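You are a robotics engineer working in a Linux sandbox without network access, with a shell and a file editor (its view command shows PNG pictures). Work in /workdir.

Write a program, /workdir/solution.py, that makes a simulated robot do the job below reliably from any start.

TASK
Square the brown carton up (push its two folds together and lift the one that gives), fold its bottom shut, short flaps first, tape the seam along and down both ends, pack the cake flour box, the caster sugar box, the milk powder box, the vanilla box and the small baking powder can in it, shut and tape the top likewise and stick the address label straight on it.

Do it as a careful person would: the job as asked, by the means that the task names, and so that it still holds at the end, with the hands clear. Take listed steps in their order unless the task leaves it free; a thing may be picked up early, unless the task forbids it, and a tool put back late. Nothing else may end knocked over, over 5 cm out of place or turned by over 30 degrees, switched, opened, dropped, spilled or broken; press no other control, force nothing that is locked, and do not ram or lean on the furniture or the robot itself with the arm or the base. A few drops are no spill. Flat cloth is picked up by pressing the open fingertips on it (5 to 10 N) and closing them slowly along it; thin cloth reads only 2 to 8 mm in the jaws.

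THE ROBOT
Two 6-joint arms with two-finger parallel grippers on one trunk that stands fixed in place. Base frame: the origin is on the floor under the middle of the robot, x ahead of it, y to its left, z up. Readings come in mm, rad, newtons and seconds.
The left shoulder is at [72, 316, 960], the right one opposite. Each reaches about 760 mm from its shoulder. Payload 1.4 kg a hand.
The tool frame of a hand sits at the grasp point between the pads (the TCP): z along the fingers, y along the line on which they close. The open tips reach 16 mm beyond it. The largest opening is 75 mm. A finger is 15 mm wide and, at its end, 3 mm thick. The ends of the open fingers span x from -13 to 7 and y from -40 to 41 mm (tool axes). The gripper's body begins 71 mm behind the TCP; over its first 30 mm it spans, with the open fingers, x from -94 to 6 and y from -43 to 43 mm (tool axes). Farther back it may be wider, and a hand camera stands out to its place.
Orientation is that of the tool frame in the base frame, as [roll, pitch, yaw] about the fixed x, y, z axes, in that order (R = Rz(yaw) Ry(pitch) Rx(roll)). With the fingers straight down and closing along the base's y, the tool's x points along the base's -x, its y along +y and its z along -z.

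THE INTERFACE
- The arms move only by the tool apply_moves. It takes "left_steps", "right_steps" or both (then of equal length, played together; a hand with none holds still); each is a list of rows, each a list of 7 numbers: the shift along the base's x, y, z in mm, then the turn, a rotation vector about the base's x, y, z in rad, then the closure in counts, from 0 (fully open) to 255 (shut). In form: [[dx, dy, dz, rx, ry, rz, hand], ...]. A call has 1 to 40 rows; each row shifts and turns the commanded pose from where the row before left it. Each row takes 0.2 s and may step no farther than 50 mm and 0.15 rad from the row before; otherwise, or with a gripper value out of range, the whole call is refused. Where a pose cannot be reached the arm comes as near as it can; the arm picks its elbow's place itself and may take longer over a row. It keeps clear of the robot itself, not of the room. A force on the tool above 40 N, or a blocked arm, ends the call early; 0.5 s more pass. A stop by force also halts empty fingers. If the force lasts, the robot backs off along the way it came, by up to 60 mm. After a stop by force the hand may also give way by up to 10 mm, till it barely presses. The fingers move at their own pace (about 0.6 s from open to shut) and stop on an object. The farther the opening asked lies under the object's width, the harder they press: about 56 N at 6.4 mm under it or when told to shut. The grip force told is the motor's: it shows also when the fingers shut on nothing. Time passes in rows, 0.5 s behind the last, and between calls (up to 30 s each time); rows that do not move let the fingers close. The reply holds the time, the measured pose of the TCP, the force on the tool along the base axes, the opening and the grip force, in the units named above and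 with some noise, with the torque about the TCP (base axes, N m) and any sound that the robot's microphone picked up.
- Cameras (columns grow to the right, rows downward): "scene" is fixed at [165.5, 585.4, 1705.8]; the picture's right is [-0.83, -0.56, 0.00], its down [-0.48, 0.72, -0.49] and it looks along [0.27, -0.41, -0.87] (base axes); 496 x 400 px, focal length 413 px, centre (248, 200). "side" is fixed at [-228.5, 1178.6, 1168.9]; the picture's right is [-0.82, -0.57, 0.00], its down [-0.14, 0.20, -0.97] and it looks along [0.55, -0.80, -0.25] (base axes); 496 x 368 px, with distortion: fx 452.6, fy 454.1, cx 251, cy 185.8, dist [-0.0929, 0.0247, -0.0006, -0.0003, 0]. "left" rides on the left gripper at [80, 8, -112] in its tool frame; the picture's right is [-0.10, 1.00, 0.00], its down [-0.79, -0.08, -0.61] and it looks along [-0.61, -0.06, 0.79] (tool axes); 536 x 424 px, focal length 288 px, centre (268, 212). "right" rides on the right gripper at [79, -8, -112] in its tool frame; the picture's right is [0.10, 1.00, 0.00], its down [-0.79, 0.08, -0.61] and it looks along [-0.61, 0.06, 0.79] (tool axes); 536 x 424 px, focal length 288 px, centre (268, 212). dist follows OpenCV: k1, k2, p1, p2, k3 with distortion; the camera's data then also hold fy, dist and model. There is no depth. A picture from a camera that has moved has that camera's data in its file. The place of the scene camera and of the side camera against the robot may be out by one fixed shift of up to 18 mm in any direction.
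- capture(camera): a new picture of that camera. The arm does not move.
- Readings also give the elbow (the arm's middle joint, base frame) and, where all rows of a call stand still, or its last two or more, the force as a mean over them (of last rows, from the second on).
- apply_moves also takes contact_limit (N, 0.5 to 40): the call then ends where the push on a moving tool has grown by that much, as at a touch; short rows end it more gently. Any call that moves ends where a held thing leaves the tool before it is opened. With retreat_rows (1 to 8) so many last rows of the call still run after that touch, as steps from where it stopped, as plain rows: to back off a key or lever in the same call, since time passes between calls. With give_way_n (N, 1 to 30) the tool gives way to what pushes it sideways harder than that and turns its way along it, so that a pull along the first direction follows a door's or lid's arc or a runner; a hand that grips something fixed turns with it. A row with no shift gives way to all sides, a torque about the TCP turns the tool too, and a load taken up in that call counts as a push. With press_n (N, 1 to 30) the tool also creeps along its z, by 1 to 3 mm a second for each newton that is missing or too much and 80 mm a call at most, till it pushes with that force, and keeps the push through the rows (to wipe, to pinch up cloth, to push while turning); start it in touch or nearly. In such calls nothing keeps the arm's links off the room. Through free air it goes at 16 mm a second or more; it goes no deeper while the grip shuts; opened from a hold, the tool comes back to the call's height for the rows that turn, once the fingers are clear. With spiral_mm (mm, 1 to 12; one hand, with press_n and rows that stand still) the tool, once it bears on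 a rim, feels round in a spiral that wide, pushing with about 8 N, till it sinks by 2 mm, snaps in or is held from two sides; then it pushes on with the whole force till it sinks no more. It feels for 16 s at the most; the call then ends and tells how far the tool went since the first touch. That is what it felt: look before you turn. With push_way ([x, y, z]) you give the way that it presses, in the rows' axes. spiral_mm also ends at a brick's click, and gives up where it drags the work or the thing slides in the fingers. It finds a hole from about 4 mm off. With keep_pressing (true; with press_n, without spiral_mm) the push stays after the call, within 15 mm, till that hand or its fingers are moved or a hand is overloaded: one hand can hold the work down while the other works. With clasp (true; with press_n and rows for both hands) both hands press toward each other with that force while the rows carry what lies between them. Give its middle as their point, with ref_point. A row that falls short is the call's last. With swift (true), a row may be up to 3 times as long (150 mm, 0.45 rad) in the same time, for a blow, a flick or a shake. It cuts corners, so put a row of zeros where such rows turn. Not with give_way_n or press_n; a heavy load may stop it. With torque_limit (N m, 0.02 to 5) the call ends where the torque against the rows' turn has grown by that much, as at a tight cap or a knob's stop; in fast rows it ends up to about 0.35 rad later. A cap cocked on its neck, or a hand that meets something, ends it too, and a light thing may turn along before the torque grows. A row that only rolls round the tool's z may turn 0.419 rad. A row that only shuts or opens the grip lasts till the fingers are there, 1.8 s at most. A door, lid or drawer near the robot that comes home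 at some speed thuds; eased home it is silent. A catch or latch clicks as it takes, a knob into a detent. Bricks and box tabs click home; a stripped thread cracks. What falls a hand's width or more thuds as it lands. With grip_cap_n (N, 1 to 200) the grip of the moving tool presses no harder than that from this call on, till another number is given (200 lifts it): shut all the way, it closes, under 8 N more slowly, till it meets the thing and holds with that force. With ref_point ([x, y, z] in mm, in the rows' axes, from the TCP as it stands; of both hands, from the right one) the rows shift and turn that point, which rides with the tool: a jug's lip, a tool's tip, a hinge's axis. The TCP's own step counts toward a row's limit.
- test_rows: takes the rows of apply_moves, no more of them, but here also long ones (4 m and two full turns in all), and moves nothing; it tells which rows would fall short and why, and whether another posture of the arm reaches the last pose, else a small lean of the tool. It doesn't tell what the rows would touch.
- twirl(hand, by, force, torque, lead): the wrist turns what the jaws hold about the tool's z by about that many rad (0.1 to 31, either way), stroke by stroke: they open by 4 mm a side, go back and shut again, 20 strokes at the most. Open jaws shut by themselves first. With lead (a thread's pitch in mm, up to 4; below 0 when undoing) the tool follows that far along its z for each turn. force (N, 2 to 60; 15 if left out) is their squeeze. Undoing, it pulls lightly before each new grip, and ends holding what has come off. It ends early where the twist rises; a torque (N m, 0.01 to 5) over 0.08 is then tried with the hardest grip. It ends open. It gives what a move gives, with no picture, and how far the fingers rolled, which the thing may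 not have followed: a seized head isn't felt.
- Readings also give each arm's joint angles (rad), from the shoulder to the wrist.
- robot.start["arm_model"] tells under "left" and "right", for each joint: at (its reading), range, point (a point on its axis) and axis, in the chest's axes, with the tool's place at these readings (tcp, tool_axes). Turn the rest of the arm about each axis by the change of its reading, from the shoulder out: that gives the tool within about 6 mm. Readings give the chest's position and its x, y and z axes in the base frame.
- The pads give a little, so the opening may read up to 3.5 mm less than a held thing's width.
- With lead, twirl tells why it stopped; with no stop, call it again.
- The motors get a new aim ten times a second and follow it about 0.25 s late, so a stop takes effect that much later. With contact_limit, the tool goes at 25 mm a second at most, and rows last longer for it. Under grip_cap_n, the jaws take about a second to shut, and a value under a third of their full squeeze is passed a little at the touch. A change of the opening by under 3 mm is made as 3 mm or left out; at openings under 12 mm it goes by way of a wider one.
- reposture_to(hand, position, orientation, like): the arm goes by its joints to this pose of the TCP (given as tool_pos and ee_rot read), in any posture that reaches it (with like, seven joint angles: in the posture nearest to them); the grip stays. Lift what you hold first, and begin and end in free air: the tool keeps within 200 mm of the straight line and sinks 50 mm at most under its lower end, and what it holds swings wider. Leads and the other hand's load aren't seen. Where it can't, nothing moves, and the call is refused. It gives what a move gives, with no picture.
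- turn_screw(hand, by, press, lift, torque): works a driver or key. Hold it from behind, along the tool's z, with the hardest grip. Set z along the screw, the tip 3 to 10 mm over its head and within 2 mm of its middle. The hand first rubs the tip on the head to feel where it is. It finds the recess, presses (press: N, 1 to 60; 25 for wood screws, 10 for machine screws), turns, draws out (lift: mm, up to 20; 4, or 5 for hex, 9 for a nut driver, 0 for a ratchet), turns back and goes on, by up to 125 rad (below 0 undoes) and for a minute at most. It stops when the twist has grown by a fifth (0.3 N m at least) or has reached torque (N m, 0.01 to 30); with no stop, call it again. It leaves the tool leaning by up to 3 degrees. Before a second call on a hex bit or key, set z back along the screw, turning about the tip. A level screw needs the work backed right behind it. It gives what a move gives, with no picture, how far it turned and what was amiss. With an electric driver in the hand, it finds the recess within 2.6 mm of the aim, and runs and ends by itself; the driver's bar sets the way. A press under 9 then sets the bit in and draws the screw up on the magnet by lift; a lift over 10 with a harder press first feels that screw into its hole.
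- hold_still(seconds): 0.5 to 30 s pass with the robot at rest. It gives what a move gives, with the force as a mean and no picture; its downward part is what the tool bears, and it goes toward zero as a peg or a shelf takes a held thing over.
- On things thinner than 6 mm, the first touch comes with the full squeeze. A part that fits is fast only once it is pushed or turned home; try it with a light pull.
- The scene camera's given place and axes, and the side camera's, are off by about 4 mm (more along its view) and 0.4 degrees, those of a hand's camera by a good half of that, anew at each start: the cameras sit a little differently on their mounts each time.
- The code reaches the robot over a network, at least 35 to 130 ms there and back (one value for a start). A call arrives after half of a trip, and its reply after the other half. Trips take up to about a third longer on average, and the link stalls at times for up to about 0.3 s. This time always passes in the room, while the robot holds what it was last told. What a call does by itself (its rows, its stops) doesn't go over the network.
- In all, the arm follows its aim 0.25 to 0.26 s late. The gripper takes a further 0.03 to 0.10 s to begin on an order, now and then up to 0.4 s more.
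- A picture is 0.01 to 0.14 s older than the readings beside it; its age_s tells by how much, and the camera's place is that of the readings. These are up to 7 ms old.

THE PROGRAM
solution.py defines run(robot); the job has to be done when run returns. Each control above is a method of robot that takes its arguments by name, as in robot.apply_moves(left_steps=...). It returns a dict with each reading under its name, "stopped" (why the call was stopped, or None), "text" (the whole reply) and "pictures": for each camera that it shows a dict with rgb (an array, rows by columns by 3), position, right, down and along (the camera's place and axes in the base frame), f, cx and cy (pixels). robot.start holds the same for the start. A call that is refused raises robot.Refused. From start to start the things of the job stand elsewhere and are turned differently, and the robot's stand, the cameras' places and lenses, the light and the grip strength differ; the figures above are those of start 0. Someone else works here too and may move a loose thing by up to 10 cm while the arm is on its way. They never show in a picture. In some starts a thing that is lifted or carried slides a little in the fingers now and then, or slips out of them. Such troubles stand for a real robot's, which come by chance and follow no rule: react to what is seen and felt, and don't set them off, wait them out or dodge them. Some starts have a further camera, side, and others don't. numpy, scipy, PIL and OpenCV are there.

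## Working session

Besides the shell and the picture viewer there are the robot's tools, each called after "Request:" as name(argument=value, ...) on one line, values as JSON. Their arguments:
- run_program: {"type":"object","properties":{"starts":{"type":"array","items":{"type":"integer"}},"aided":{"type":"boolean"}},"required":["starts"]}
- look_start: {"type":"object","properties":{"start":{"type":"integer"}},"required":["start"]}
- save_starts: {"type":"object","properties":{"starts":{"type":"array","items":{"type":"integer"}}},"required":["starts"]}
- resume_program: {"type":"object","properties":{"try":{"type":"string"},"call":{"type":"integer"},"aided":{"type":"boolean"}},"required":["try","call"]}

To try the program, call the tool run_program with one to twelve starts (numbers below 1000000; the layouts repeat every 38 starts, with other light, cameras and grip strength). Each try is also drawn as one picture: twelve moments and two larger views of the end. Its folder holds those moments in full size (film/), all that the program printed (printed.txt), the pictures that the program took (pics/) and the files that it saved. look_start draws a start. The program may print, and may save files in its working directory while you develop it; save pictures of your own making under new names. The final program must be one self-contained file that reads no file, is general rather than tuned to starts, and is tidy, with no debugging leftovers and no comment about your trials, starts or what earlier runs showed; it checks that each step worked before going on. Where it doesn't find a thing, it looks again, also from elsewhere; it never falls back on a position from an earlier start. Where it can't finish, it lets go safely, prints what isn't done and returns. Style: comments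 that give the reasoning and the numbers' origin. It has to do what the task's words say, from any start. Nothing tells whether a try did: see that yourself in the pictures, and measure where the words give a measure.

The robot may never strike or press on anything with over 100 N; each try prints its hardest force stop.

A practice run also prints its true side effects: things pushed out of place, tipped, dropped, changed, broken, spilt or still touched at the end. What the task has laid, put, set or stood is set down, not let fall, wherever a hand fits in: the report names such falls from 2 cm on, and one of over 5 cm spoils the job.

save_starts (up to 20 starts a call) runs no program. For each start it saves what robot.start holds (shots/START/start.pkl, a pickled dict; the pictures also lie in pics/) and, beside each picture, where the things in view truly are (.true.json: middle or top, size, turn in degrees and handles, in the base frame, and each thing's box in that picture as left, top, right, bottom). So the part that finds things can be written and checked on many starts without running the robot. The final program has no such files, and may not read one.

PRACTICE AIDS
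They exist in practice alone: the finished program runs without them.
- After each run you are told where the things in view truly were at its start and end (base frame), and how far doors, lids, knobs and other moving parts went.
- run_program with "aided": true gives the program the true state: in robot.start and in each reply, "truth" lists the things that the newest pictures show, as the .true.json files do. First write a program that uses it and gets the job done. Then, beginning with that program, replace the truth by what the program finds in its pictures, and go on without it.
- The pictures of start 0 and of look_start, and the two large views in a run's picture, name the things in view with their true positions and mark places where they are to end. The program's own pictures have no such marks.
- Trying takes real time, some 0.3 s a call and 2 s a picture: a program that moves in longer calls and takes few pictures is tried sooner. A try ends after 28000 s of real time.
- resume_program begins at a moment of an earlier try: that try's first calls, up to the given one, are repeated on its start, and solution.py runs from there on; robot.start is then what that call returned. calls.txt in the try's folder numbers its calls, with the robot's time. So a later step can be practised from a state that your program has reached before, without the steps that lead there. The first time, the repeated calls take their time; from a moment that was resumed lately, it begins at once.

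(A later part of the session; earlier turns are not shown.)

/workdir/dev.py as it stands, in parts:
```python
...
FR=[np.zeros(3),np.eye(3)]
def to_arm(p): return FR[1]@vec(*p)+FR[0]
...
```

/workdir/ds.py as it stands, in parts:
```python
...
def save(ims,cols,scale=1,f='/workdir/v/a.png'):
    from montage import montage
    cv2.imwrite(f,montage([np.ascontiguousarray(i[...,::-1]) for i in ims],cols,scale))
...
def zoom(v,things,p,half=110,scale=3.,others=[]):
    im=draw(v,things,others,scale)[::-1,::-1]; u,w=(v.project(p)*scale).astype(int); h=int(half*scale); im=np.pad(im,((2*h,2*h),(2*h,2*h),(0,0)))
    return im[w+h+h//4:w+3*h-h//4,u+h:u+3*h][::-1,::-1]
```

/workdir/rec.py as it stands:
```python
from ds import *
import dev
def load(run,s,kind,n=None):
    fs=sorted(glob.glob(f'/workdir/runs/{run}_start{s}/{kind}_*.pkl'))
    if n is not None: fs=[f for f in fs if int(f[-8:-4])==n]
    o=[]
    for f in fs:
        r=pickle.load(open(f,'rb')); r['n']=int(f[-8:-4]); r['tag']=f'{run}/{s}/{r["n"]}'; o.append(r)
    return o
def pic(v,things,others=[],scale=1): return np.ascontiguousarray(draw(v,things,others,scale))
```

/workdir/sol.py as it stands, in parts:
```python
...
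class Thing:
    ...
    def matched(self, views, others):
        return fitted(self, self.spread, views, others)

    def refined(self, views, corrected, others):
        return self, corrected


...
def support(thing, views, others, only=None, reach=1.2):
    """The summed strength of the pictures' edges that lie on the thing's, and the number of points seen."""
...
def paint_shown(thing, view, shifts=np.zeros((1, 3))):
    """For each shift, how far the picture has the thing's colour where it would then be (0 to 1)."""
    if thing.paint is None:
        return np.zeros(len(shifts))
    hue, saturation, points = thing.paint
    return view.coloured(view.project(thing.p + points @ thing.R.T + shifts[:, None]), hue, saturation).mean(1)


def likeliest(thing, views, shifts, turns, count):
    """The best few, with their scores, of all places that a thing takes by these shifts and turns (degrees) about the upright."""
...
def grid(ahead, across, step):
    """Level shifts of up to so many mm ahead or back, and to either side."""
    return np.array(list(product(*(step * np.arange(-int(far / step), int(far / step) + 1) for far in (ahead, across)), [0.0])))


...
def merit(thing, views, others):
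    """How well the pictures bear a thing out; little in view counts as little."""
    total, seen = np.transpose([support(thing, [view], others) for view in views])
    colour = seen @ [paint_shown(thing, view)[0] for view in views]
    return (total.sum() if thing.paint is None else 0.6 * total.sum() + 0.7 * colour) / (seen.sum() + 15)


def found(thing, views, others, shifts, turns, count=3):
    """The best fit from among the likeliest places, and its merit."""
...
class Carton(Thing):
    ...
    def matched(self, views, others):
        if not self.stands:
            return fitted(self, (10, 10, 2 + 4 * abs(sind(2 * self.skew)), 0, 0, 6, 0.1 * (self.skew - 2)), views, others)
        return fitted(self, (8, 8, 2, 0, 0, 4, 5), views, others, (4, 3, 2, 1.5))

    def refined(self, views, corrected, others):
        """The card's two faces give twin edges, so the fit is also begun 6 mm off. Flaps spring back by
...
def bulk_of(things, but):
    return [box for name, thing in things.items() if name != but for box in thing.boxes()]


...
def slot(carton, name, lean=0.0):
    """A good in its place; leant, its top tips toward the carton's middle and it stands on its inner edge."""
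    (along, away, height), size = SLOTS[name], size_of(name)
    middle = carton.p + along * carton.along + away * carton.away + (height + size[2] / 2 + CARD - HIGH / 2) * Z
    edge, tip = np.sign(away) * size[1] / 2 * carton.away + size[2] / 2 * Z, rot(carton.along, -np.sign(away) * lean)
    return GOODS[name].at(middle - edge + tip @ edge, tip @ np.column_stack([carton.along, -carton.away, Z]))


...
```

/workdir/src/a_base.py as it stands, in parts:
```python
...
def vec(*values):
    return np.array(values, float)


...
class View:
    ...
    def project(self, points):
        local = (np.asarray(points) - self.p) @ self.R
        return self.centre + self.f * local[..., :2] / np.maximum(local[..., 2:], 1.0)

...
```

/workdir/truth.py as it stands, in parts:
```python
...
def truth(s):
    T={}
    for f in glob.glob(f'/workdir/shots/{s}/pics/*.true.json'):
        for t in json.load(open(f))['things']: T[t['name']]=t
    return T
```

```bash
cd /workdir && tail -22 runs/086_start123/log.txt | cut -c1-200; cat src/j_tape.py
```

```text
#698 release_gun:4 gun (599,-269,778) az-53 m0.86/1v 0s d(3,-0,1) yaw1.1 tilt0
#702 check_strip:2 carton (483,26,789) az117 sk90 88,88,90,91 m0.48/2v 1s d(2,3,-3) r(-0,1,0.2) sk-0 -2,-2,-0,1
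   tape #############   tape #####
#722 act:7 carton (478,46,790) az-126 sk91 90,90,90,90 m0.46/4v 3s d(1,1,-3) r(-1,-1,0.3) sk0 0,0,-0,-0
#735 act:7 carton (475,44,789) az-69 sk91 90,90,90,90 m0.45/2v 1s d(2,1,-3) r(1,-2,0.3) sk-0 0,0,-0,-0
#738 find_gun:7 gun (599,-271,778) az-53 m0.87/1v 0s d(3,-2,1) yaw1.1 tilt0
#783 release_gun:4 gun (600,-270,778) az-53 m0.87/1v 0s d(3,-0,1) yaw0.2 tilt0
#791 check_strip:2 carton (474,44,791) az112 sk90 90,90,90,90 m0.47/4v 4s d(-0,2,-2) r(1,-1,0.7) sk-1 0,0,-0,-0
   tape #############   tape #####
-- taping the top cpu 18s == ck10 call 795 t1560
#811 act:7 carton (461,52,791) az89 sk90 90,90,90,90 m0.46/4v 4s d(1,1,-2) r(-0,-2,0.6) sk-1 0,0,-0,-0
#831 act:7 carton (466,60,791) az80 sk90 90,90,90,90 m0.44/6v 11s d(0,7,-2) r(-0,-2,-3.1) sk-1 0,0,-0,-0 BAD
While trying to lay the label on: the carton is not to be seen.
#844 look_again:1 carton (466,60,791) az80 sk90 90,90,90,90 m0.45/6v 10s d(0,7,-2) r(-0,-2,-3.1) sk-1 0,0,-0,-0 BAD
While trying to lay the label on: the carton is not to be seen.
#857 look_again:1 carton (466,60,791) az80 sk90 90,90,90,90 m0.45/6v 10s d(0,7,-2) r(-0,-2,-3.1) sk-1 0,0,-0,-0 BAD
While trying to lay the label on: the carton is not to be seen.
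#870 look_again:1 carton (466,60,791) az80 sk90 90,90,90,90 m0.45/6v 10s d(0,7,-2) r(-0,-2,-3.1) sk-1 0,0,-0,-0 BAD
While trying to lay the label on: the carton is not to be seen.
#879 look_again:1 carton (468,55,790) az84 sk90 90,90,90,90 m0.45/4v 3s d(2,2,-2) r(-0,-2,0.5) sk-1 0,0,-0,-0
#882 look_again:2 label (456,-401,823) az11 m0.65/1v 0s d(-4,1,0) yaw0.2 tilt0
FAILED sticking the label on Trouble('could not lay the label on') ['stick_label:2963', 'attempt:1599']
# ----------------------------------------------------------------------------------------------
# Taping. The left hand holds the carton while the gun comes up the right end and along the seam.
# The left end is out of the gun's reach, so the carton is turned round for a second strip.
# ----------------------------------------------------------------------------------------------
GUN_WEIGHT = 4.3    # N, as the arm reads it; it acts 10 mm ahead of the gun's middle
GUN_BALLS = np.vstack([rod(HANDLE - 62 * X, HANDLE + 58 * X, 16, 6), rod(ROLL, ROLL, 60, 1), rod((100, -30, 0), (100, -30, 0), 32, 1),
                       rod(ROLLER - 16 * Z, ROLLER + 16 * Z, 14, 3)])
GUN_JAWS = 50


def has_gun(arm):
    """Its handle reads 22 mm."""
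    return 18 < arm.width < 25


def grip_gun(job, grasp):
    arm = job.arm[RIGHT]
    arm.grip = jaws(GUN_JAWS)
    job.approach({RIGHT: shifted(grasp, 70 * Z)}, TAPE_GUN)
    job.gun_home = job.gun_home or job.things[TAPE_GUN]
    job.lead(RIGHT, shifted(grasp, 30 * Z), wait=1)
    job.settle(RIGHT, tries=2)
    job.lead(RIGHT, grasp, speed=80, wait=1)
    job.grip({RIGHT: SHUT}, wait=5)
    require(has_gun(arm), "the fingers missed the gun's handle")


def release_gun(job, gun):
    job.grip({RIGHT: jaws(GUN_JAWS)}, wait=3)
    job.arm[RIGHT].held = None
    job.shift(RIGHT, 80 * Z)
    return job.locate(TAPE_GUN, gun, hands=[RIGHT])


def gun_slide(gun, goal):
    """The gun's places on its way to the goal, turning about the roll."""
    turn, start, end = azimuth(gun.R.T @ goal.R[:, 0]), gun.p + gun.R @ ROLL, goal.p + goal.R @ ROLL
    places = [(start + share * (end - start), rot(Z, share * turn) @ gun.R) for share in np.linspace(0, 1, 7)]
    return [gun.at(roll - R @ ROLL, R) for roll, R in places]


def gun_work(grasps, *choices, enough=EASY):
    """The hand at, and over, each of the poses that grasps(gun, *choice) gives."""
    return Work(lambda *choice: [{RIGHT: shifted(grasp, height * Z)} for grasp in grasps(*choice) for height in (0, 72)],
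                *choices, touches=(TAPE_GUN, "board", "table"), width=GUN_JAWS, enough=enough)


TAKING_GUN = gun_work(lambda gun: [gun_grasp(gun)])


def slide_gun(job, goal):
    """A slanted hand tips the gun a little, so it is slanted only if it cannot reach it otherwise."""
    gun = job.things[TAPE_GUN]
    slant = job.choose(gun_work(lambda start, *slant: [gun_pivot_grasp(place, *slant) for place in (start, goal)],
                                (0, 12, -12, 22), (10, 25), enough=0), gun)
    grip_gun(job, gun_pivot_grasp(gun, *slant))
    job.lead(RIGHT, *(gun_pivot_grasp(place, *slant) for place in gun_slide(gun, goal)[1:]), speed=80, wait=2)
    require(gun_lies_at(release_gun(job, goal), goal), "the gun did not come along")


def gun_lies_at(gun, goal):
    return np.linalg.norm((gun.p - goal.p)[:2]) < 18 and abs(azimuth(gun.R.T @ goal.R[:, 0])) < 8


def move_gun(job, why, goal):
    job.attempt(why, lambda: slide_gun(job, goal()), lambda: find_gun(job), lambda: gun_lies_at(job.things[TAPE_GUN], goal()))


def gun_resting_place(job):
    """As the gun lies, the wrist cannot take it the way round that taping needs: turn it, and well out of the carton's way."""
    gun, board, places = job.things[TAPE_GUN], job.things["board"], []
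    if job.gun_home is None:
        for turn, ahead, right in product(range(-30, -91, -5), range(-30, 91, 15), range(-20, 81, 10)):
            R = rot(Z, turn) @ gun.R
            goal = gun.at(gun.p + gun.R @ (ROLL + vec(ahead, -right, 0)) - R @ ROLL, R)
            way = np.vstack([carried(GUN_BALLS, *place.pose) for place in gun_slide(gun, goal)[2:]])
            overhangs = (np.abs((goal.p + R @ ROLLER - board.p) @ board.R)[:2] > (165, 135)).any()
            if job.room.clearance(way, but=(TAPE_GUN, CARTON, "board", "table")) > 6:
                places.append((goal, (170 - ahead - right) / 400 - turn / 1000 + 0.6 * overhangs))
        job.gun_rest = job.best_place([TAKING_GUN, gun_work(lambda goal: [gun_pivot_grasp(goal)])], places)
    require(job.gun_rest, "there is no room to turn the tape gun")
    return job.gun_rest


def have_gun(job, hold):
    arm, job.hold = job.arm[RIGHT], hold
    arm.load, arm.touch, arm.held = (GUN_WEIGHT, hold[0] + hold[1] @ (10 * X)), hold[0] + hold[1] @ ROLLER, carried(GUN_BALLS, *hold)


def measure_hold(job):
    """The gun may slide or droop between the jaws. The hand's camera sees its roll, free of any error of the arm."""
    arm, (p, R) = job.arm[RIGHT], job.hold
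    require(has_gun(arm), "the gun slipped out of the fingers")
    arm.held = None
    view = job.look(RIGHT)
    (view.p, view.R), view.doubt = hold_of(view, arm.pose()), ON_HAND
    for slips in ([(0, 0)], product((0, 10, 20, -10), (0, 10, 20, -10))):
        guesses = [GUN.at(rot(Y, -droop) @ p + slide * X, rot(Y, -droop) @ R) for slide, droop in slips]
        fits = [fitted(guess, (4, 1.5, 4, 1, 3, 0.3), [view], [], CLOSE_REACHES) for guess in guesses]
        gun, views = max(fits, key=lambda fit: merit(*fit, []))
        if merit(gun, views, []) > 0.33:
            return have_gun(job, gun.pose)
    have_gun(job, job.hold)


def take_gun(job):
    if not job.suits([TAKING_GUN], find_gun(job)):
        slide_gun(job, job.gun_rest)
    gun = job.things[TAPE_GUN]
    grip_gun(job, gun_grasp(gun))
    have_gun(job, hold_of(job.forget(TAPE_GUN), gun_grasp(gun)))
    job.shift(RIGHT, 70 * Z, speed=60, wait=2)
    measure_hold(job)


def put_gun_down(job):
    job.travel({RIGHT: shifted(holding(job.gun_rest, job.hold), 70 * Z)}, wait=1)
    measure_hold(job)
    arm, pose = job.arm[RIGHT], holding(job.gun_rest, job.hold)
    job.lead(RIGHT, shifted(pose, 16 * Z), speed=80, wait=1)
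    job.settle(RIGHT, tries=2)
    job.lead(RIGHT, shifted(pose, -2 * Z), speed=40, wait=1)
    arm.load = 0.0, 0 * Z
    job.lead(RIGHT, pose, speed=40, wait=1)
    release_gun(job, job.gun_rest)


def find_gun(job):
    """A gun that has slipped out lies under the hand, turned any way."""
    arm = job.arm[RIGHT]
    if arm.held is not None:
        arm.held, arm.load = None, (0.0, 0 * Z)
        job.note(TAPE_GUN, job.under_hand(RIGHT, job.gun_rest, job.hold))
    guesses = (job.things[TAPE_GUN].changed(vec(0, 0, 0, 0, 0, turn)) for turn in (0, 90, 180, 270))
    return job.locate_with(("board", LABEL_FEEDER, ADDRESS), TAPE_GUN, *guesses, hands=[RIGHT])


STRADDLE = Work(lambda carton, lean: [{LEFT: astride(carton, height, lean)} for height in (0, 70)], (35, 42))
# The roller's way, as (along the seam, over the top, rake): to the end wall, up it, and round the corner in
# the air, since it would leap off the corner; then onto the top, along it, and up till the tape is cut.
# The tape bridges some 55 mm of card that the roller skips; this way skips 40.
TO_WALL, ON_WALL, UP_WALL = (-150, -49, -35), (-125, -49, -35), (-125, -24, -35)
STRIP_START, STRIP_END = -97, 50
ROUND_CORNER = (-128, -22, -35), (-138, -4, -30), (-132, 22, -15), (STRIP_START, 25, 5)
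CUTTING = (STRIP_END, 12, 10), (STRIP_END, 46, 0), (STRIP_END - 12, 112, -20)
STRIP = Work(lambda carton: [{RIGHT: gun_grasp(gun_on(carton, *place))} for place in (TO_WALL, UP_WALL, *ROUND_CORNER[2:], *CUTTING[::2])],
             touches=(TAPE_GUN,), slack=-5)    # to bear the gun, the wrist is commanded 0.05 rad beyond its place
TAPING = [STRADDLE, STRIP]


def hold_shut(job):
    """A fingertip on each long flap, 55 mm from its crease; the jaws close as the flaps go down."""
    carton, arm, (lean,) = job.carton, job.arm[LEFT], job.choose(STRADDLE)
    rest = min((carton.flaps[UP, NEAR] + carton.flaps[UP, FAR]) / 2, 80)

    def stage(angle, force, above=0.0):
        return (*astride(carton, 55 * cosd(angle) + CARD * (sind(angle) - 1) + above, lean), -force * Z,
                jaws(2 * (FLAP - 55 * sind(angle) + CARD * cosd(angle))))

    arm.grip, arm.touch = OPEN, TOE
    job.approach({LEFT: stage(rest, 0, 34)[:2], RIGHT: job.arm[RIGHT].aim}, still=(RIGHT,))
    job.lead(LEFT, stage(rest, 0), speed=60, wait=1)
    job.lead(LEFT, *(stage(rest + share * (90 - rest), 14 * share * sind(rest + share * (90 - rest))) for share in np.linspace(0.2, 1, 5)),
             stage(90, 17), speed=30, wait=2)
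    job.note(CARTON, carton.folded(near=90, far=90, left=90, right=90))
    require(arm.point(TOE)[2] < carton.top[2] + 7, "the long flaps did not go down")


def rolling(job, place, aside, inward=0.0, down=0.0):
    """The waypoint that has the roller at this place, pressing toward the left end and down."""
    return *holding(gun_on(job.carton, *place, aside), job.hold), inward * job.carton.along - down * Z


def roller_offset(job):
    arm = job.arm[RIGHT]
    return arm.point(arm.touch) - job.carton.top


def roll_braced(job, waypoints, force, **options):
    """The left hand meets the gun's push on the end wall with a force that rises to this."""
    brace = [(*job.arm[LEFT].aim, -17 * Z - force * (k == len(waypoints)) * job.carton.along) for k in range(1, len(waypoints) + 1)]
    job.follow({RIGHT: waypoints, LEFT: brace}, **options)


def tape_up_wall(job):
    """The tape takes within 10 mm of the middle, and then rips off its roll audibly. Returns how far aside that was."""
    job.travel({RIGHT: rolling(job, TO_WALL, 0)[:2]}, wait=1)
    measure_hold(job)
    drift = 0.0
    for seam in (0, 0, -8, 8):
        aside, job.heard = seam - drift, ""
        job.lead(RIGHT, rolling(job, TO_WALL, aside))
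        job.settle(RIGHT, tries=2)
        # It takes on a wall from 4.5 N and on the top from 3 N; the joints' friction may swallow 3 N more.
        roll_braced(job, [rolling(job, ON_WALL, aside, force) for force in (0, 7.5)], 4, speed=40, wait=2)
        job.lead(RIGHT, rolling(job, UP_WALL, aside, 7.5, -0.5), speed=40, wait=1)
        if "rip" in job.heard:
            job.catch_up([RIGHT], Z)
            return seam
        drift = roller_offset(job) @ job.carton.away - aside
        roll_braced(job, [rolling(job, place, aside) for place in (UP_WALL, TO_WALL)], 0, speed=60)
    raise Trouble("the tape does not take on the end wall")


def tape_along_top(job, seam):
    left, right, aside, down = job.arm[LEFT], job.arm[RIGHT], seam, 8.0
    roll_braced(job, [rolling(job, place, aside) for place in ROUND_CORNER], 0, speed=60, wait=1)
    job.lead(RIGHT, rolling(job, (STRIP_START, 6, 5), aside), speed=40, wait=1)
    job.lead(RIGHT, rolling(job, (STRIP_START, 10, 5), aside, 1, down), speed=40, wait=2)
    for along in (-55, -15, STRIP_END):
        require(roller_offset(job)[2] > -4, "the roller ran off the top")
        if along == STRIP_END:
            # By now the tape holds the flaps, and the left hand is in the gun's way.
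            job.lead(LEFT, (*left.aim, 0 * Z), shifted(left.aim, 40 * (Z + job.carton.along)), speed=100)
            job.travel({LEFT: PARKED[LEFT]})
        aside -= 0.7 * (roller_offset(job) @ job.carton.away - seam)
        down = np.clip(down + 0.7 * (7 - GUN_WEIGHT - right.force[2]), 6, 13)
        job.lead(RIGHT, rolling(job, (along, 10, 10), aside, 1, down), speed=60, wait=2)
    job.lead(RIGHT, *(rolling(job, place, aside) for place in CUTTING), speed=100, wait=1)


def tape_on(views, points, across, normal):
    """For each point of a line on the card, whether there is tape: it is far less blue than the card 44 mm to either side."""
    shown = np.zeros(len(points), bool)
    for view in views:
        pixels = view.project(points[:, None] + np.outer((-14, -8, 8, 14, -48, -40, 40, 48), across))
        red, _, blue = np.moveaxis(cv2.remap(cv2.blur(view.rgb, (3, 3)), np.float32(pixels), None, cv2.INTER_LINEAR) + 10.0, -1, 0)
        blueness = np.log(blue / red)
        facing = unit(view.p - points[0]) @ normal > 0.2
        shown |= facing & view.shows(pixels).all(1) & (np.median(blueness[:, 4:], 1) - np.median(blueness[:, :4], 1) > 0.15)
    return shown


def check_strip(job):
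    """The strip is to run from 40 mm down the right end to beyond the middle of the top."""
    carton, views = job.locate(CARTON), []
    corner = carton.top - (LONG / 2 + CARD) * carton.along
    for swing, along in ((45, 85), (15, 45), (70, 120)):
        views += job.pictures(corner + along * carton.along - 10 * Z, [RIGHT], swing, 420)
        on_top = tape_on(views, corner + np.outer(range(10, 131, 10), carton.along), carton.away, Z)
        on_wall = tape_on(views, corner - np.outer(range(12, 41, 7), Z), carton.away, -carton.along)
        if on_top.all() and on_wall.all():
            break
    if on_top.mean() > 0.5:
        job.note(CARTON, carton.folded(**dict.fromkeys(WALLS, 90)).but(taped=(*carton.taped, UP)))
    require(on_top.all() and on_wall.all(), "the tape has not taken everywhere")


def tape_right_half(job, later):
    arrange(job, TAPING, later)
    take_gun(job)
    hold_shut(job)
    tape_along_top(job, tape_up_wall(job))
    put_gun_down(job)
    check_strip(job)


def tape_seam(job, later):
    def look_again():
        arm = job.arm[RIGHT]
        if arm.held is not None:
            (put_gun_down if has_gun(arm) else find_gun)(job)
        job.locate(CARTON)

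    job.attempt("tape the seam", lambda: tape_right_half(job, []), look_again, tries=5)
    turn_round(job, job.standing_place(TAPING, later, job.carton))
    job.attempt("tape the seam's other half", lambda: tape_right_half(job, later), look_again, tries=5)
```

```bash
cd /workdir && export OPENBLAS_NUM_THREADS=1 && cat > /tmp/p.py <<'E'
from rec import *
r=load('086',123,'loc',831)[0]; o=bulk_of(r['things'],CARTON)
c,vs=r['true'].matched(r['views'],o); c,vs=c.refined(r['views'],vs,o); print(merit(c,vs,o),[round(merit(c,[v],o),2) for v in vs])
save([zoom(v,[c],c.p,100,2.5,o) for v in vs],3)
E
python3 - < /tmp/p.py
```

```text
0.4443717237184136 [np.float64(0.41), np.float64(0.45), np.float64(0.44), np.float64(0.44), np.float64(0.44), np.float64(0.35)]
```

View /workdir/v/a.png

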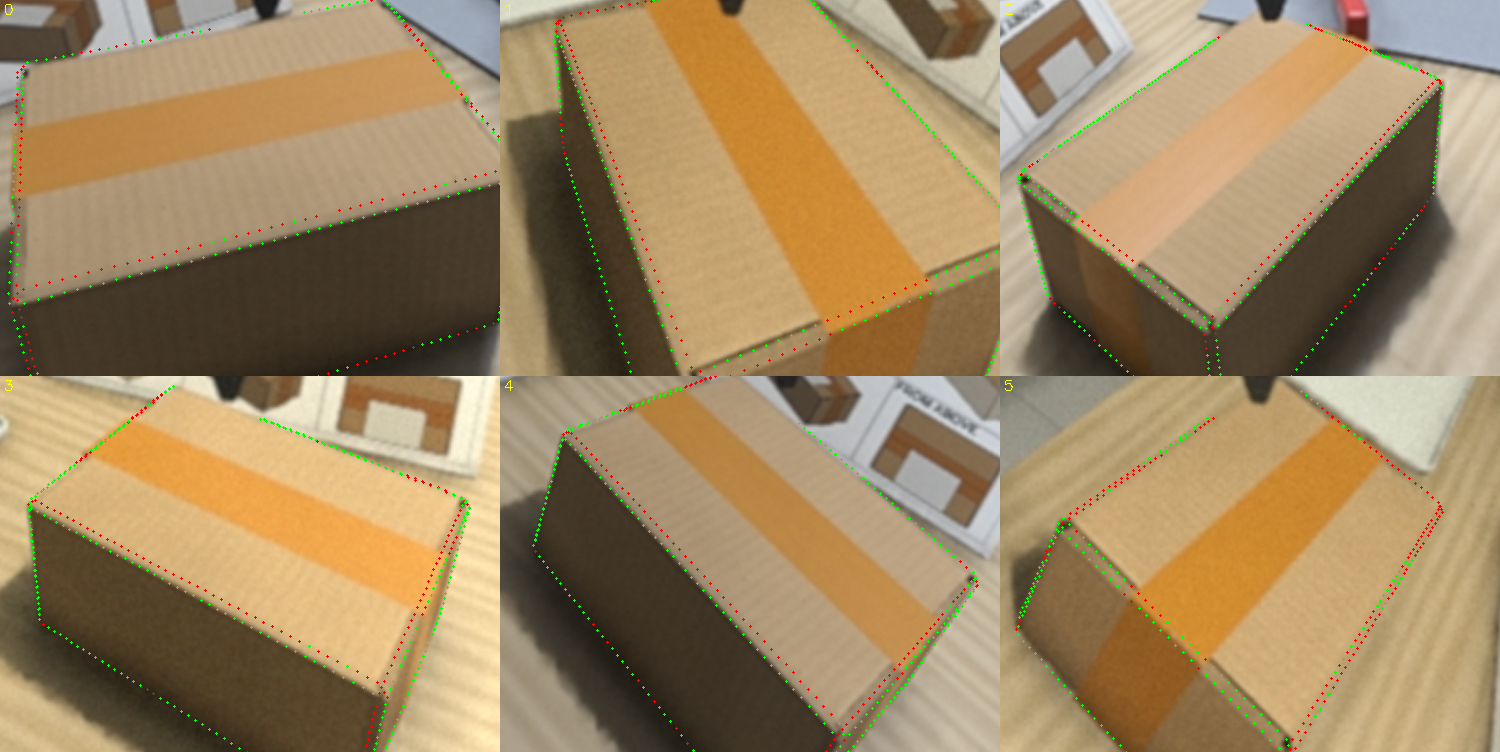

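```bash
cd /workdir && export OPENBLAS_NUM_THREADS=1 && cat > /tmp/p.py <<'E'
from rec import *
import sys
def wrong(r,views):
    o=bulk_of(r['things'],r['name']); g=r['result']; sh=grid(130,130,8); sh=sh[np.linalg.norm(sh,axis=1)>25]
    fits=[x.matched(views,o) for _,x in likeliest(g,views,sh,np.arange(-48,49,4.),5)]
    fits=[f[0].refined(views,f[1],o) for f in fits if np.linalg.norm(f[0].p-g.p)>15]
    return max([merit(*f,o) for f in fits] or [0])
part=int(sys.argv[1])
for s in [115,118,123,127,131,136,141,146][part::2]:
    for r in load('086',s,'loc'):
        nv=len(r['views'])
        if (r['name']==CARTON and nv>=4) or (r['name']!=CARTON and nv>=2):
            per=2 if r['name']==CARTON else 1
            print(r['tag'],r['where'],r['name'],'true %.2f'%found(r['result'],r['views'],bulk_of(r['things'],r['name']),grid(6,6,6),[0])[1],'wrong',['%.2f'%wrong(r,r['views'][:k]) for k in range(per,nv+1,per)],flush=True)
E
python3 - 0 < /tmp/p.py > v/m0.txt & python3 - 1 < /tmp/p.py > v/m1.txt; wait; cat v/m0.txt v/m1.txt
```

```text
086/115/889 record:2 address label true 0.71 wrong ['0.49', '0.53']
086/123/550 record:2 baking powder can true 0.44 wrong ['0.28', '0.43', '0.40']
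086/123/722 record:2 carton true 0.46 wrong ['0.30', '0.28']
086/123/791 record:2 carton true 0.47 wrong ['0.41', '0.34']
086/123/811 record:2 carton true 0.46 wrong ['0.39', '0.41']
086/123/831 record:2 carton true 0.42 wrong ['0.39', '0.36', '0.35']
086/123/844 record:2 carton true 0.42 wrong ['0.40', '0.36', '0.35']
086/123/857 record:2 carton true 0.42 wrong ['0.39', '0.35', '0.34']
086/123/870 record:2 carton true 0.43 wrong ['0.40', '0.35', '0.34']
086/123/879 record:2 carton true 0.45 wrong ['0.37', '0.36']
086/131/831 record:2 address label true 0.70 wrong ['0.47', '0.51']
086/141/874 record:2 address label true 0.69 wrong ['0.51', '0.58']
086/118/161 record:2 carton true 0.62 wrong ['0.34', '0.49']
086/118/631 record:2 carton true 0.57 wrong ['0.38', '0.35']
086/118/652 record:2 carton true 0.56 wrong ['0.41', '0.38']
086/118/722 record:2 carton true 0.57 wrong ['0.34', '0.31']
086/118/976 record:2 address label true 0.68 wrong ['0.48', '0.52']
086/127/622 record:2 carton true 0.61 wrong ['0.35', '0.46']
086/127/770 record:2 carton true 0.54 wrong ['0.43', '0.36']
086/127/922 record:2 address label true 0.67 wrong ['0.53', '0.51']
086/136/857 record:2 address label true 0.68 wrong ['0.42', '0.47']
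086/146/279 record:2 carton true 0.53 wrong ['0.31', '0.28']
086/146/557 record:2 carton true 0.56 wrong ['0.34', '0.35']
086/146/578 record:2 carton true 0.56 wrong ['0.36', '0.31']
086/146/732 record:2 carton true 0.49 wrong ['0.29', '0.29']
086/146/765 record:2 carton true 0.49 wrong ['0.33', '0.31']
086/146/865 record:2 carton true 0.46 wrong ['0.42', '0.39']
086/146/901 record:2 address label true 0.61 wrong ['0.45', '0.49']
```

```bash
cd /workdir && export OPENBLAS_NUM_THREADS=1 && cat > /tmp/p.py <<'E'
from rec import *
ims=[]
for s in (123,141,131):
  r=[r for r in load('086',s,'ins') if r['name']==CAN][0]; o=bulk_of(r['things'],CAN); c=r['things'][CARTON]
  for v in r['views'][:1]:
    g,m=found(slot(c,CAN),[v],o,grid(24,24,6),[0]); g,vs=g.matched([v],o); print(m,(g.p-slot(c,CAN).p),support(g,vs,o),paint_shown(g,vs[0]))
    ims.append(zoom(vs[0],[g],g.p,70,3.5,o))
save(ims,3)
E
python3 - < /tmp/p.py
```

```text
0.24928735470912675 [-9.1  8.1  2.6] (np.float64(12.490257915332693), 40) [0.2]
0.29767053888594563 [ 6.3 -5.9 -4.7] (np.float64(15.445378771309649), 40) [0.3]
0.3399727172926217 [-12.4  14.6   4.1] (np.float64(16.768533917721193), 40) [0.3]
```

View /workdir/v/a.png

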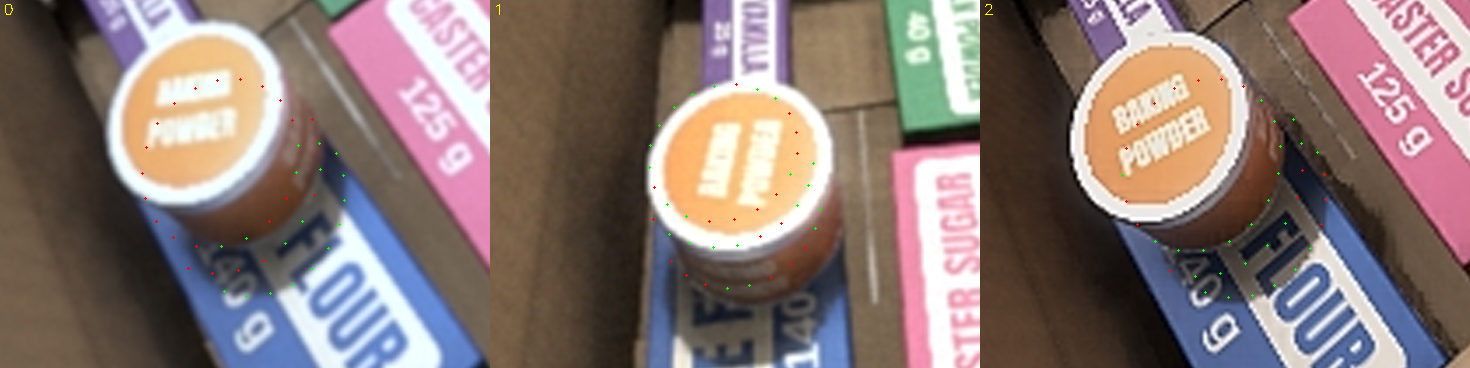

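```bash
cd /workdir && export OPENBLAS_NUM_THREADS=1 && sed -n '/^class View/,$p' src/a_base.py && cat > /tmp/p.py <<'E'
from rec import *
for s in (115,118,123,127,131,136,141,146):
  r=[r for r in load('086',s,'ins') if r['name']==CAN][0]; o=bulk_of(r['things'],CAN); c=r['things'][CARTON]; dev.FR[:]=r['frame']
  v=r['views'][0]; t=slot(c,CAN); t=t.at(dev.to_arm(v.truth['small baking powder can']['centre']),t.R)
  g,vs=t.matched([v],o); g2,vs2=slot(c,CAN).matched([v],o)
  px=v.project(t.p+vec(12,0,20)).astype(int)
  print(s,'%.2f'%merit(g,vs,o),g.p-t.p,support(g,vs,o),paint_shown(g,vs[0]),'from slot %.2f'%merit(g2,vs2,o),v.rgb[px[1],px[0]],[(round(a,2),b.p-t.p) for a,b in likeliest(slot(c,CAN),[v],grid(24,24,6),np.zeros(1),3)])
E
python3 - < /tmp/p.py
```

```text
class View:
    """A hand's picture, without the rows that its gripper fills, and the pose of its camera (axes: right, down, along)."""

    def __init__(self, picture):
        self.rgb = np.array(picture["rgb"][:296])
        self.p = vec(*picture["position"])
        self.R = Rotation.from_matrix(np.array([picture["right"], picture["down"], picture["along"]]).T).as_matrix()
        self.f = picture["f"]
        # Pixel centres lie at whole numbers here, half a pixel off the camera's own count.
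        self.centre = vec(picture["cx"], picture["cy"]) - 0.5
        self.free = np.ones(self.rgb.shape[:2], bool)
        self.colour_maps = {}

    def project(self, points):
        local = (np.asarray(points) - self.p) @ self.R
        return self.centre + self.f * local[..., :2] / np.maximum(local[..., 2:], 1.0)

    def rays(self, pixels):
        flat = (np.asarray(pixels, float) - self.centre) / self.f
        return np.concatenate([flat, np.ones(flat.shape[:-1] + (1,))], -1) @ self.R.T

    def shows(self, pixels):
        u, v = np.moveaxis(np.round(pixels).astype(int), -1, 0)
        rows, columns = self.free.shape
        inside = (u > 2) & (u < columns - 3) & (v > 2) & (v < rows - 3)
        return inside & self.free[v * inside, u * inside]

    @cached_property
    def gradients(self):
        """Slopes to the right and downward, of log brightness and two colour contrasts: free of the exposure."""
        logs = np.log(cv2.GaussianBlur(self.rgb.astype(np.float32), (0, 0), 0.6) + 20)
        planes = logs @ np.float32([[1 / 3, 1, 0], [1 / 3, -1, 1], [1 / 3, 0, -1]])
        return [cv2.Scharr(planes, -1, *way, scale=1 / 32) * self.free[..., None] for way in ((1, 0), (0, 1))]

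    def gradients_at(self, pixels):
        return np.concatenate([cv2.remap(g, np.float32(pixels), None, cv2.INTER_LINEAR) for g in self.gradients], -1)

    @cached_property
    def edge_maps(self):
        """For eight directions, at half size: the strongest such edge within 4 pixels, less what is usual there."""
        maps, gradients = [], np.concatenate([cv2.blur(g, (2, 2)) for g in self.gradients], -1)
        for angle in np.arange(8) * np.pi / 8:
            near = cv2.dilate(edge_strength(gradients, np.float32([-np.sin(angle), np.cos(angle)])), np.ones((6, 6)))
            near = cv2.GaussianBlur(near, (0, 0), 1.5)[::2, ::2]
            maps.append(np.pad((near - cv2.blur(near, (21, 21))) * self.free[::2, ::2], 1))
        return np.array(maps)

    def half_size(self, pixels):
        """Rows and columns in the maps, which are of half the size and have a border of zeros."""
        last = (vec(*self.free.shape[::-1]) + 1) // 2 + 1
        return tuple(np.moveaxis(np.clip(pixels / 2 + 1.5, 0, last).astype(int), -1, 0)[::-1])

    def near_edges(self, pixels, directions):
        return self.edge_maps[(np.round(directions * 8 / np.pi).astype(int) % 8, *self.half_size(pixels))]

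    def coloured(self, pixels, hue, saturation):
        """How much more of a colour there is at these pixels than all round them. Colour casts shift hues by 12 degrees."""
        if hue not in self.colour_maps:
            h, s, v = np.moveaxis(cv2.cvtColor(self.rgb.astype(np.float32) / 255, cv2.COLOR_RGB2HSV), -1, 0)
            like = (np.abs((h - hue + 180) % 360 - 180) < 18) * np.clip((s - saturation) / 0.15, 0, 1) * (v > 0.15) * self.free
            self.colour_maps[hue] = np.pad((cv2.blur(like, (5, 5)) - cv2.blur(like, (121, 121)))[::2, ::2], 1)
        return self.colour_maps[hue][self.half_size(pixels)]
115 0.22 [ 4.1 -3.  -2. ] (np.float64(24.821382609028262), 40) [-0.1] from slot 0.16 [223 161 106] [(np.float64(0.14), array([-5.1, 13.6,  2.8])), (np.float64(0.12), array([ 6.9, -4.4,  2.8])), (np.float64(0.08), array([-11.1,  31.6,   2.8]))]
118 0.40 [ 2.7 -3.2 -3.3] (np.float64(26.036176454708368), 40) [0.2] from slot 0.21 [255 212 169] [(np.float64(0.19), array([ 6.1, -4.6,  1.2])), (np.float64(0.09), array([-5.9,  7.4,  1.2])), (np.float64(0.05), array([-23.9,  13.4,   1.2]))]
123 0.25 [ 3.7 -0.8 -3.6] (np.float64(22.721418896392482), 40) [0.] from slot 0.15 [240 200 159] [(np.float64(0.12), array([ 7.3, -4.5, -1. ])), (np.float64(0.1), array([-4.7, 13.5, -1. ])), (np.float64(0.06), array([-16.7,  31.5,  -1. ]))]
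127 0.37 [ 2.5 -1.2 -0.4] (np.float64(30.451739060196132), 40) [0.1] from slot 0.37 [255 250 225] [(np.float64(0.14), array([ 9.7, -3.8, -0.2])), (np.float64(0.07), array([-8.3,  2.2, -0.2])), (np.float64(0.06), array([-14.3,  20.2,  -0.2]))]
131 0.41 [ 1.5 -0.5 -1.2] (np.float64(30.12623424936159), 40) [0.2] from slot 0.41 [213 151 102] [(np.float64(0.16), array([ 2.1, -5.3,  1.2])), (np.float64(0.11), array([-9.9, 12.7,  1.2])), (np.float64(0.04), array([ 14.1, -23.3,   1.2]))]
136 0.47 [-0.1 -0.9 -2.9] (np.float64(28.542296560855593), 40) [0.3] from slot 0.29 [255 201 145] [(np.float64(0.22), array([ 0.3, -6.2, -2.3])), (np.float64(0.15), array([-5.7, 11.8, -2.3])), (np.float64(0.05), array([ 12.3, -18.2,  -2.3]))]
141 0.38 [ 4.8 -0.7 -2.4] (np.float64(27.548450520741294), 40) [0.2] from slot 0.39 [255 255 237] [(np.float64(0.17), array([12. , -2.4, -2.7])), (np.float64(0.08), array([-6. ,  9.6, -2.7])), (np.float64(0.06), array([ 24. , -14.4,  -2.7]))]
146 0.36 [ 1.4 -2.6 -3.3] (np.float64(26.257121426943055), 40) [0.1] from slot 0.23 [244 181 113] [(np.float64(0.17), array([ 3.5, -2.6,  0.6])), (np.float64(0.11), array([-8.5,  9.4,  0.6])), (np.float64(0.06), array([-26.5,  15.4,   0.6]))]
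```

```bash
cd /workdir && grep -B4 -A7 -E "left the tool" runs/086_start118/log.txt | cut -c1-200; grep -n -B3 -A3 "keep its crease" runs/086_start118/log.txt runs/086_start146/log.txt | cut -c17-200
```

```text
#199 crease:31 carton (447,18,863) az119 sk88 88,87,41,29 m0.56/2v 2s d(1,-0,-3) r(-0,1,0.4) sk-0 1,-1,1,-1
#211 flatten:15 carton (457,18,864) az118 sk87 90,88,46,47 m0.57/2v 1s d(1,-3,-3) r(-0,2,0.6) sk-0 1,-1,0,0
-- folding the bottom shut cpu 22s == ck5 call 212 t490
#215 find_gun:7 gun (576,-405,778) az-75 m0.94/1v 0s d(0,-3,1) yaw0.6 tilt0
   ! 225 take_gun:6 stopped in row 6 (right hand): the held thing left the tool; the commanded pose is now the measured one
While trying to tape the seam: stopped in row 6 (right hand): the held thing left the tool; the commanded pose is now the measured one.
#231 find_gun:7 gun (580,-404,778) az-80 m0.95/1v 0s d(0,-2,1) yaw1.0 tilt0
#234 find_gun:7 board (454,-436,743) az-1 m0.45/1v 0s 
#237 find_gun:7 feeder (432,-508,784) az-1 m0.67/1v 0s 
#240 find_gun:7 label (398,-506,823) az-1 m0.71/1v 0s d(-1,-1,0) yaw0.1 tilt0
#244 look_again:4 carton (458,18,863) az118 sk87 89,87,46,46 m0.57/2v 1s d(1,-3,-3) r(-0,2,0.6) sk0 0,-2,0,0
#247 find_gun:7 gun (580,-405,778) az-80 m0.95/1v 0s d(0,-4,1) yaw1.0 tilt0
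#291 release_gun:4 gun (578,-402,779) az-76 m0.94/1v 0s d(1,-2,2) yaw0.9 tilt0
--
#411 spread_long_flaps:14 carton (417,-15,792) az124 sk92 -1,1,-9,-8 m0.60/2v 2s d(0,-1,-0) r(0,0,0.3) sk-0 -1,0,1,-2
#423 splay_short_flaps:15 carton (423,-9,792) az129 sk92 -37,-35,-10,-10 m0.54/2v 2s d(-1,-2,-0) r(-1,1,-0.1) sk-0 1,-2,-0,-3
#447 pack:34 carton (423,-9,791) az129 sk93 -40,-36,-10,-11 m0.54/2v 1s d(-2,-2,-1) r(-1,1,-0.3) sk0 -2,-3,-1,-4
   inside 450 flour True m0.76/1v (array([-0. , -2. ,  2.6]), 0)
   ! 460 pack:19 stopped in row 4 (left hand): the held thing left the tool; the commanded pose is now the measured one
While trying to pack the caster sugar box: stopped in row 4 (left hand): the held thing left the tool; the commanded pose is now the measured one.
#469 look_for:2 carton (425,-10,793) az129 sk93 -41,-34,-9,-9 m0.54/2v 2s d(-0,-2,1) r(-0,1,0.3) sk0 -2,-1,0,-2
#472 look_for:6 sugar (520,313,761) az91 m0.71/1v 0s d(-4,0,-0) yaw-0.1 tilt0
#496 pack:34 carton (425,-10,794) az129 sk93 -41,-33,-9,-9 m0.53/2v 2s d(0,-3,1) r(-0,1,0.0) sk0 -3,0,1,-2
   inside 499 sugar True m0.81/1v (array([-2.4,  7. ,  0.9]), 0)
#523 pack:34 carton (425,-9,794) az129 sk92 -41,-33,-9,-9 m0.53/2v 2s d(0,-2,1) r(0,1,0.2) sk-0 -3,0,1,-2
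   inside 526 powder True m0.44/1v (array([1.5, 8.6, 0.4]), 0)
#548 pack:34 carton (425,-10,793) az129 sk93 -41,-33,-9,-9 m0.54/2v 2s d(0,-3,1) r(0,1,0.2) sk0 -3,0,1,-3
8/log.txt-69-   inside 609 powder True m0.43/1v (array([-9.4, -0.1, -1.2]), 4)
8/log.txt-70--- packing cpu 46s == ck8 call 610 t1234
8/log.txt-71-#622 bend_short_flap:17 carton (419,-1,790) az128 sk92 -5,-26,-9,-11 m0.56/2v 2s d(-0,-1,-2) r(0,1,0.1) sk-0 -2,-0,1,-5
8/log.txt:72:While trying to bend a short flap: the flap did not keep its crease.
8/log.txt-73-#631 attempt:9 carton (421,-1,793) az128 sk92 -5,-26,-10,-9 m0.58/4v 2s d(2,-2,0) r(0,1,0.5) sk-0 -2,0,-0,-2
8/log.txt-74-#643 bend_short_flap:17 carton (410,13,793) az125 sk92 2,-25,-8,-8 m0.52/2v 2s d(-0,-2,0) r(-0,1,0.1) sk-0 -2,0,2,-1
8/log.txt:75:While trying to bend a short flap: the flap did not keep its crease.
8/log.txt-76-#652 attempt:9 carton (410,13,793) az126 sk92 1,-25,-10,-8 m0.57/4v 2s d(0,-2,1) r(0,1,0.5) sk-0 -2,0,-0,-1
8/log.txt-77-#664 bend_short_flap:17 carton (407,18,792) az125 sk92 40,-26,-7,-9 m0.54/2v 2s d(-0,-2,-0) r(-0,0,-0.1) sk-1 -2,-1,3,-2
8/log.txt-78-#676 bend_short_flap:17 carton (409,16,792) az124 sk92 42,27,-9,-10 m0.56/2v 1s d(1,-2,-1) r(-0,0,-0.2) sk-1 0,-0,1,-3

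6/log.txt-48-   inside 535 powder True m0.36/1v (array([-8.8, -4.2, -0.6]), 4)
6/log.txt-49--- packing cpu 30s == ck8 call 536 t1067
6/log.txt-50-#548 bend_short_flap:17 carton (440,41,792) az130 sk92 -4,-21,-8,-11 m0.54/2v 2s d(0,0,-1) r(0,0,0.3) sk-1 -4,1,1,-3
6/log.txt:51:While trying to bend a short flap: the flap did not keep its crease.
6/log.txt-52-#557 attempt:9 carton (441,41,793) az130 sk92 -3,-21,-9,-9 m0.57/4v 2s d(1,0,1) r(0,1,0.5) sk-1 -3,1,0,-1
6/log.txt-53-#569 bend_short_flap:17 carton (429,56,793) az127 sk92 1,-21,-8,-9 m0.50/2v 2s d(0,-0,1) r(0,1,0.2) sk-1 -2,1,2,-1
6/log.txt:54:While trying to bend a short flap: the flap did not keep its crease.
6/log.txt-55-#578 attempt:9 carton (429,56,793) az128 sk92 1,-21,-9,-9 m0.56/4v 2s d(0,0,1) r(0,1,0.6) sk-1 -3,1,1,-0
6/log.txt-56-#590 bend_short_flap:17 carton (427,60,792) az127 sk92 40,-22,-9,-10 m0.56/2v 2s d(0,1,-0) r(-0,0,-0.1) sk-1 -0,-0,1,-2
6/log.txt-57-#602 bend_short_flap:17 carton (428,59,792) az126 sk92 40,26,-8,-12 m0.55/2v 2s d(1,0,-0) r(-0,0,-0.3) sk-1 -0,0,2,-4
```

```bash
cd /workdir && awk '$1>=611 && $1<=662' runs/086_start118/moves.txt | grep bend | cut -c1-200; echo; awk '$1>=537 && $1<=588' runs/086_start146/moves.txt | grep bend | cut -c1-200; for s in 115 123 127 131 136 141; do grep bend_short runs/086_start$s/log.txt | tail -2 | cut -c1-80; done
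```

```text
611 bend_short_flap:12  l[295 114 865] e[-4  4 -4] r[1 1 0] F[0 2 3] w0.0 r[ 501 -130  823] e[ 0 -1  1] r[-1  0  0] F[-6 -1  2] w0.0
616 bend_short_flap:13  l[315  90 888] e[ 2 -5  3] r[-1  0  0] F[-3  2 -2] w0.0 r[ 483 -112  820] e[ 0 -3 -3] r[0 0 0] F[ 5 -2 -2] w0.0
617 bend_short_flap:14  l[370  29 886] e[ 2 -5  2] r[-1  0  0] F[-3  3 -1] w0.0 r[ 478 -108  818] e[-5  1 -5] r[0 1 0] F[ 1  0 -2] w0.0
618 bend_short_flap:16  l[340  64 911] e[ 3 -4  2] r[-1  0  0] F[ 3 -2  1] w0.0 r[ 506 -135  823] e[ 2 -1  0] r[ 0 -1  0] F[-6  2  0] w0.0
619 bend_short_flap:17  l[ 284   47 1017] e[ 1 -4  2] r[-1  0  0] F[-1  3 -3] w0.0 r[ 328 -130 1017] e[ 3 -3  2] r[ 0 -1  0] F[1 2 1] w0.0
632 bend_short_flap:12  l[314 101 895] e[-3  1 -2] r[1 1 0] F[ 2 -2  0] w0.0 r[ 491 -129  820] e[-3 -7 -2] r[-2  1  0] F[0 0 1] w0.0
637 bend_short_flap:13  l[336  79 902] e[ 2 -1  2] r[-1  0  0] F[-3  3  0] w0.0 r[ 477 -105  820] e[ 0 -2 -3] r[0 0 0] F[ 6 -1 -1] w0.0
638 bend_short_flap:14  l[380  25 859] e[ 4 -5  8] r[-2 -1  0] F[-3  3  2] w0.0 r[473 -97 820] e[-4  5 -3] r[0 1 0] F[ 3  1 -1] w0.0
639 bend_short_flap:16  l[337  76 913] e[ 1 -3  5] r[-1 -1  0] F[ 2 -2  0] w0.0 r[ 501 -126  824] e[4 1 2] r[ 0 -1  0] F[-6  0  0] w0.0
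640 bend_short_flap:17  l[ 281   55 1017] e[ 2 -4  3] r[-1  0  1] F[ 0  3 -2] w0.0 r[ 325 -123 1017] e[ 1 -2  3] r[ 0 -1  0] F[3 2 2] w0.0
653 bend_short_flap:12  l[312 113 901] e[-2  0 -1] r[1 0 0] F[4 0 0] w0.0 r[ 475 -114  823] e[-2 -3 -1] r[-1  0  0] F[0 0 0] w0.0
658 bend_short_flap:13  l[331  91 903] e[ 2 -2  2] r[0 0 0] F[-3  2 -1] w0.0 r[463 -92 822] e[ 2 -1 -2] r[0 0 0] F[ 7 -1 -1] w0.0
659 bend_short_flap:14  l[371  38 854] e[ 5 -8  9] r[-2 -1  0] F[-4  3  2] w0.0 r[460 -89 823] e[-1  2 -1] r[1 0 0] F[ 5  0 -1] w0.0
660 bend_short_flap:16  l[329  94 910] e[ 2 -2  1] r[ 0 -1  0] F[ 2 -2  1] w0.0 r[ 485 -115  826] e[4 0 2] r[ 1 -1  0] F[-6  0  0] w0.0
661 bend_short_flap:17  l[ 269   67 1017] e[ 1 -5  1] r[-1  0  1] F[-2  2 -2] w0.0 r[ 318 -110 1018] e[ 1 -1  2] r[ 0 -1  0] F[2 1 2] w0.0

537 bend_short_flap:12  l[316 146 865] e[-5  0 -6] r[ 2  1 -1] F[0 2 2] w0.0 r[528 -87 821] e[ 1  0 -1] r[-1  0  0] F[-6  0  0] w0.0
542 bend_short_flap:13  l[339 132 888] e[3 1 1] r[-1  0  0] F[-2  2 -1] w0.0 r[507 -71 818] e[-3 -3 -5] r[0 1 0] F[ 6 -1 -2] w0.0
543 bend_short_flap:14  l[394  72 883] e[2 0 1] r[-1  0  1] F[-3  3 -1] w0.0 r[503 -64 818] e[-6  4 -4] r[0 1 0] F[ 4  0 -1] w0.0
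544 bend_short_flap:16  l[364 105 912] e[ 4 -1  3] r[-1 -1  0] F[ 1 -2  0] w0.0 r[533 -91 824] e[2 0 2] r[ 0 -1  0] F[-6  0  1] w0.0
545 bend_short_flap:17  l[ 303   71 1015] e[ 1 -6  1] r[-1 -1  1] F[-2  3 -3] w0.0 r[ 355  -89 1014] e[ 2  1 -1] r[ 0  0 -1] F[3 1 2] w0.0
558 bend_short_flap:12  l[331 134 898] e[-4 -3 -2] r[ 1  0 -1] F[3 1 1] w0.0 r[518 -83 815] e[-1 -6 -7] r[-2  1 -1] F[0 0 0] w0.0
563 bend_short_flap:13  l[356 117 902] e[3 0 1] r[-1  0  0] F[-3  2 -2] w0.0 r[502 -59 823] e[ 1 -1  0] r[0 0 0] F[ 6 -2 -2] w0.0
564 bend_short_flap:14  l[404  65 858] e[ 9 -4  9] r[-2 -1  0] F[-4  3  2] w0.0 r[498 -51 823] e[-3  7  0] r[0 0 0] F[ 3  1 -1] w0.0
565 bend_short_flap:16  l[357 117 911] e[4 0 1] r[0 0 0] F[ 3 -3  1] w0.0 r[527 -80 828] e[5 2 5] r[ 0 -1  0] F[-7 -1  1] w0.0
566 bend_short_flap:17  l[ 295   80 1015] e[ 1 -6  0] r[-1  0  0] F[-2  4 -2] w0.0 r[ 349  -79 1013] e[ 1  3 -2] r[0 0 0] F[3 2 2] w0.0
579 bend_short_flap:12  l[327 150 900] e[-2 -4 -1] r[ 1  0 -1] F[-1 -1  2] w0.0 r[499 -72 816] e[-1 -6 -7] r[-2  1 -1] F[1 0 2] w0.0
584 bend_short_flap:13  l[347 135 901] e[1 1 0] r[0 0 1] F[-3  3  0] w0.0 r[487 -45 826] e[3 1 3] r[ 0 -1  0] F[6 0 0] w0.0
585 bend_short_flap:14  l[389  80 856] e[ 5 -6 10] r[-2 -1  0] F[-4  2  3] w0.0 r[486 -41 826] e[2 5 3] r[ 1 -1  0] F[ 6  0 -1] w0.0
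586 bend_short_flap:16  l[346 137 913] e[3 1 3] r[0 0 1] F[ 1 -2  1] w0.0 r[512 -67 829] e[7 3 6] r[ 1 -2  0] F[-6  0  0] w0.0
587 bend_short_flap:17  l[ 282   93 1016] e[ 1 -7  1] r[-1  0  0] F[-2  3 -2] w0.0 r[ 342  -68 1014] e[ 1  2 -1] r[0 0 0] F[4 2 1] w0.0
#571 bend_short_flap:17 carton (368,54,795) az107 sk91 19,-28,-9,-5 m0.53/2v 2s 
#583 bend_short_flap:17 carton (368,51,793) az106 sk92 19,23,-9,-6 m0.58/2v 2s d
#563 bend_short_flap:17 carton (446,60,793) az123 sk93 21,-27,-10,-7 m0.48/2v 2s
#575 bend_short_flap:17 carton (450,56,791) az123 sk92 19,23,-8,-9 m0.51/2v 2s d
#576 bend_short_flap:17 carton (435,70,793) az107 sk93 21,-28,-11,-11 m0.55/2v 2
#588 bend_short_flap:17 carton (436,69,793) az108 sk93 20,24,-10,-11 m0.60/2v 1s
#573 bend_short_flap:17 carton (427,52,794) az109 sk92 20,-23,-8,-6 m0.54/2v 2s 
#585 bend_short_flap:17 carton (428,50,792) az108 sk92 20,29,-8,-8 m0.60/2v 2s d
#568 bend_short_flap:17 carton (375,37,791) az104 sk92 20,-20,-9,-9 m0.56/2v 2s 
#580 bend_short_flap:17 carton (377,34,791) az102 sk92 21,32,-8,-9 m0.59/2v 2s d
#589 bend_short_flap:17 carton (417,66,793) az124 sk93 21,-25,-9,-6 m0.55/2v 2s 
#601 bend_short_flap:17 carton (421,65,789) az123 sk92 20,25,-8,-11 m0.56/2v 1s 
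```

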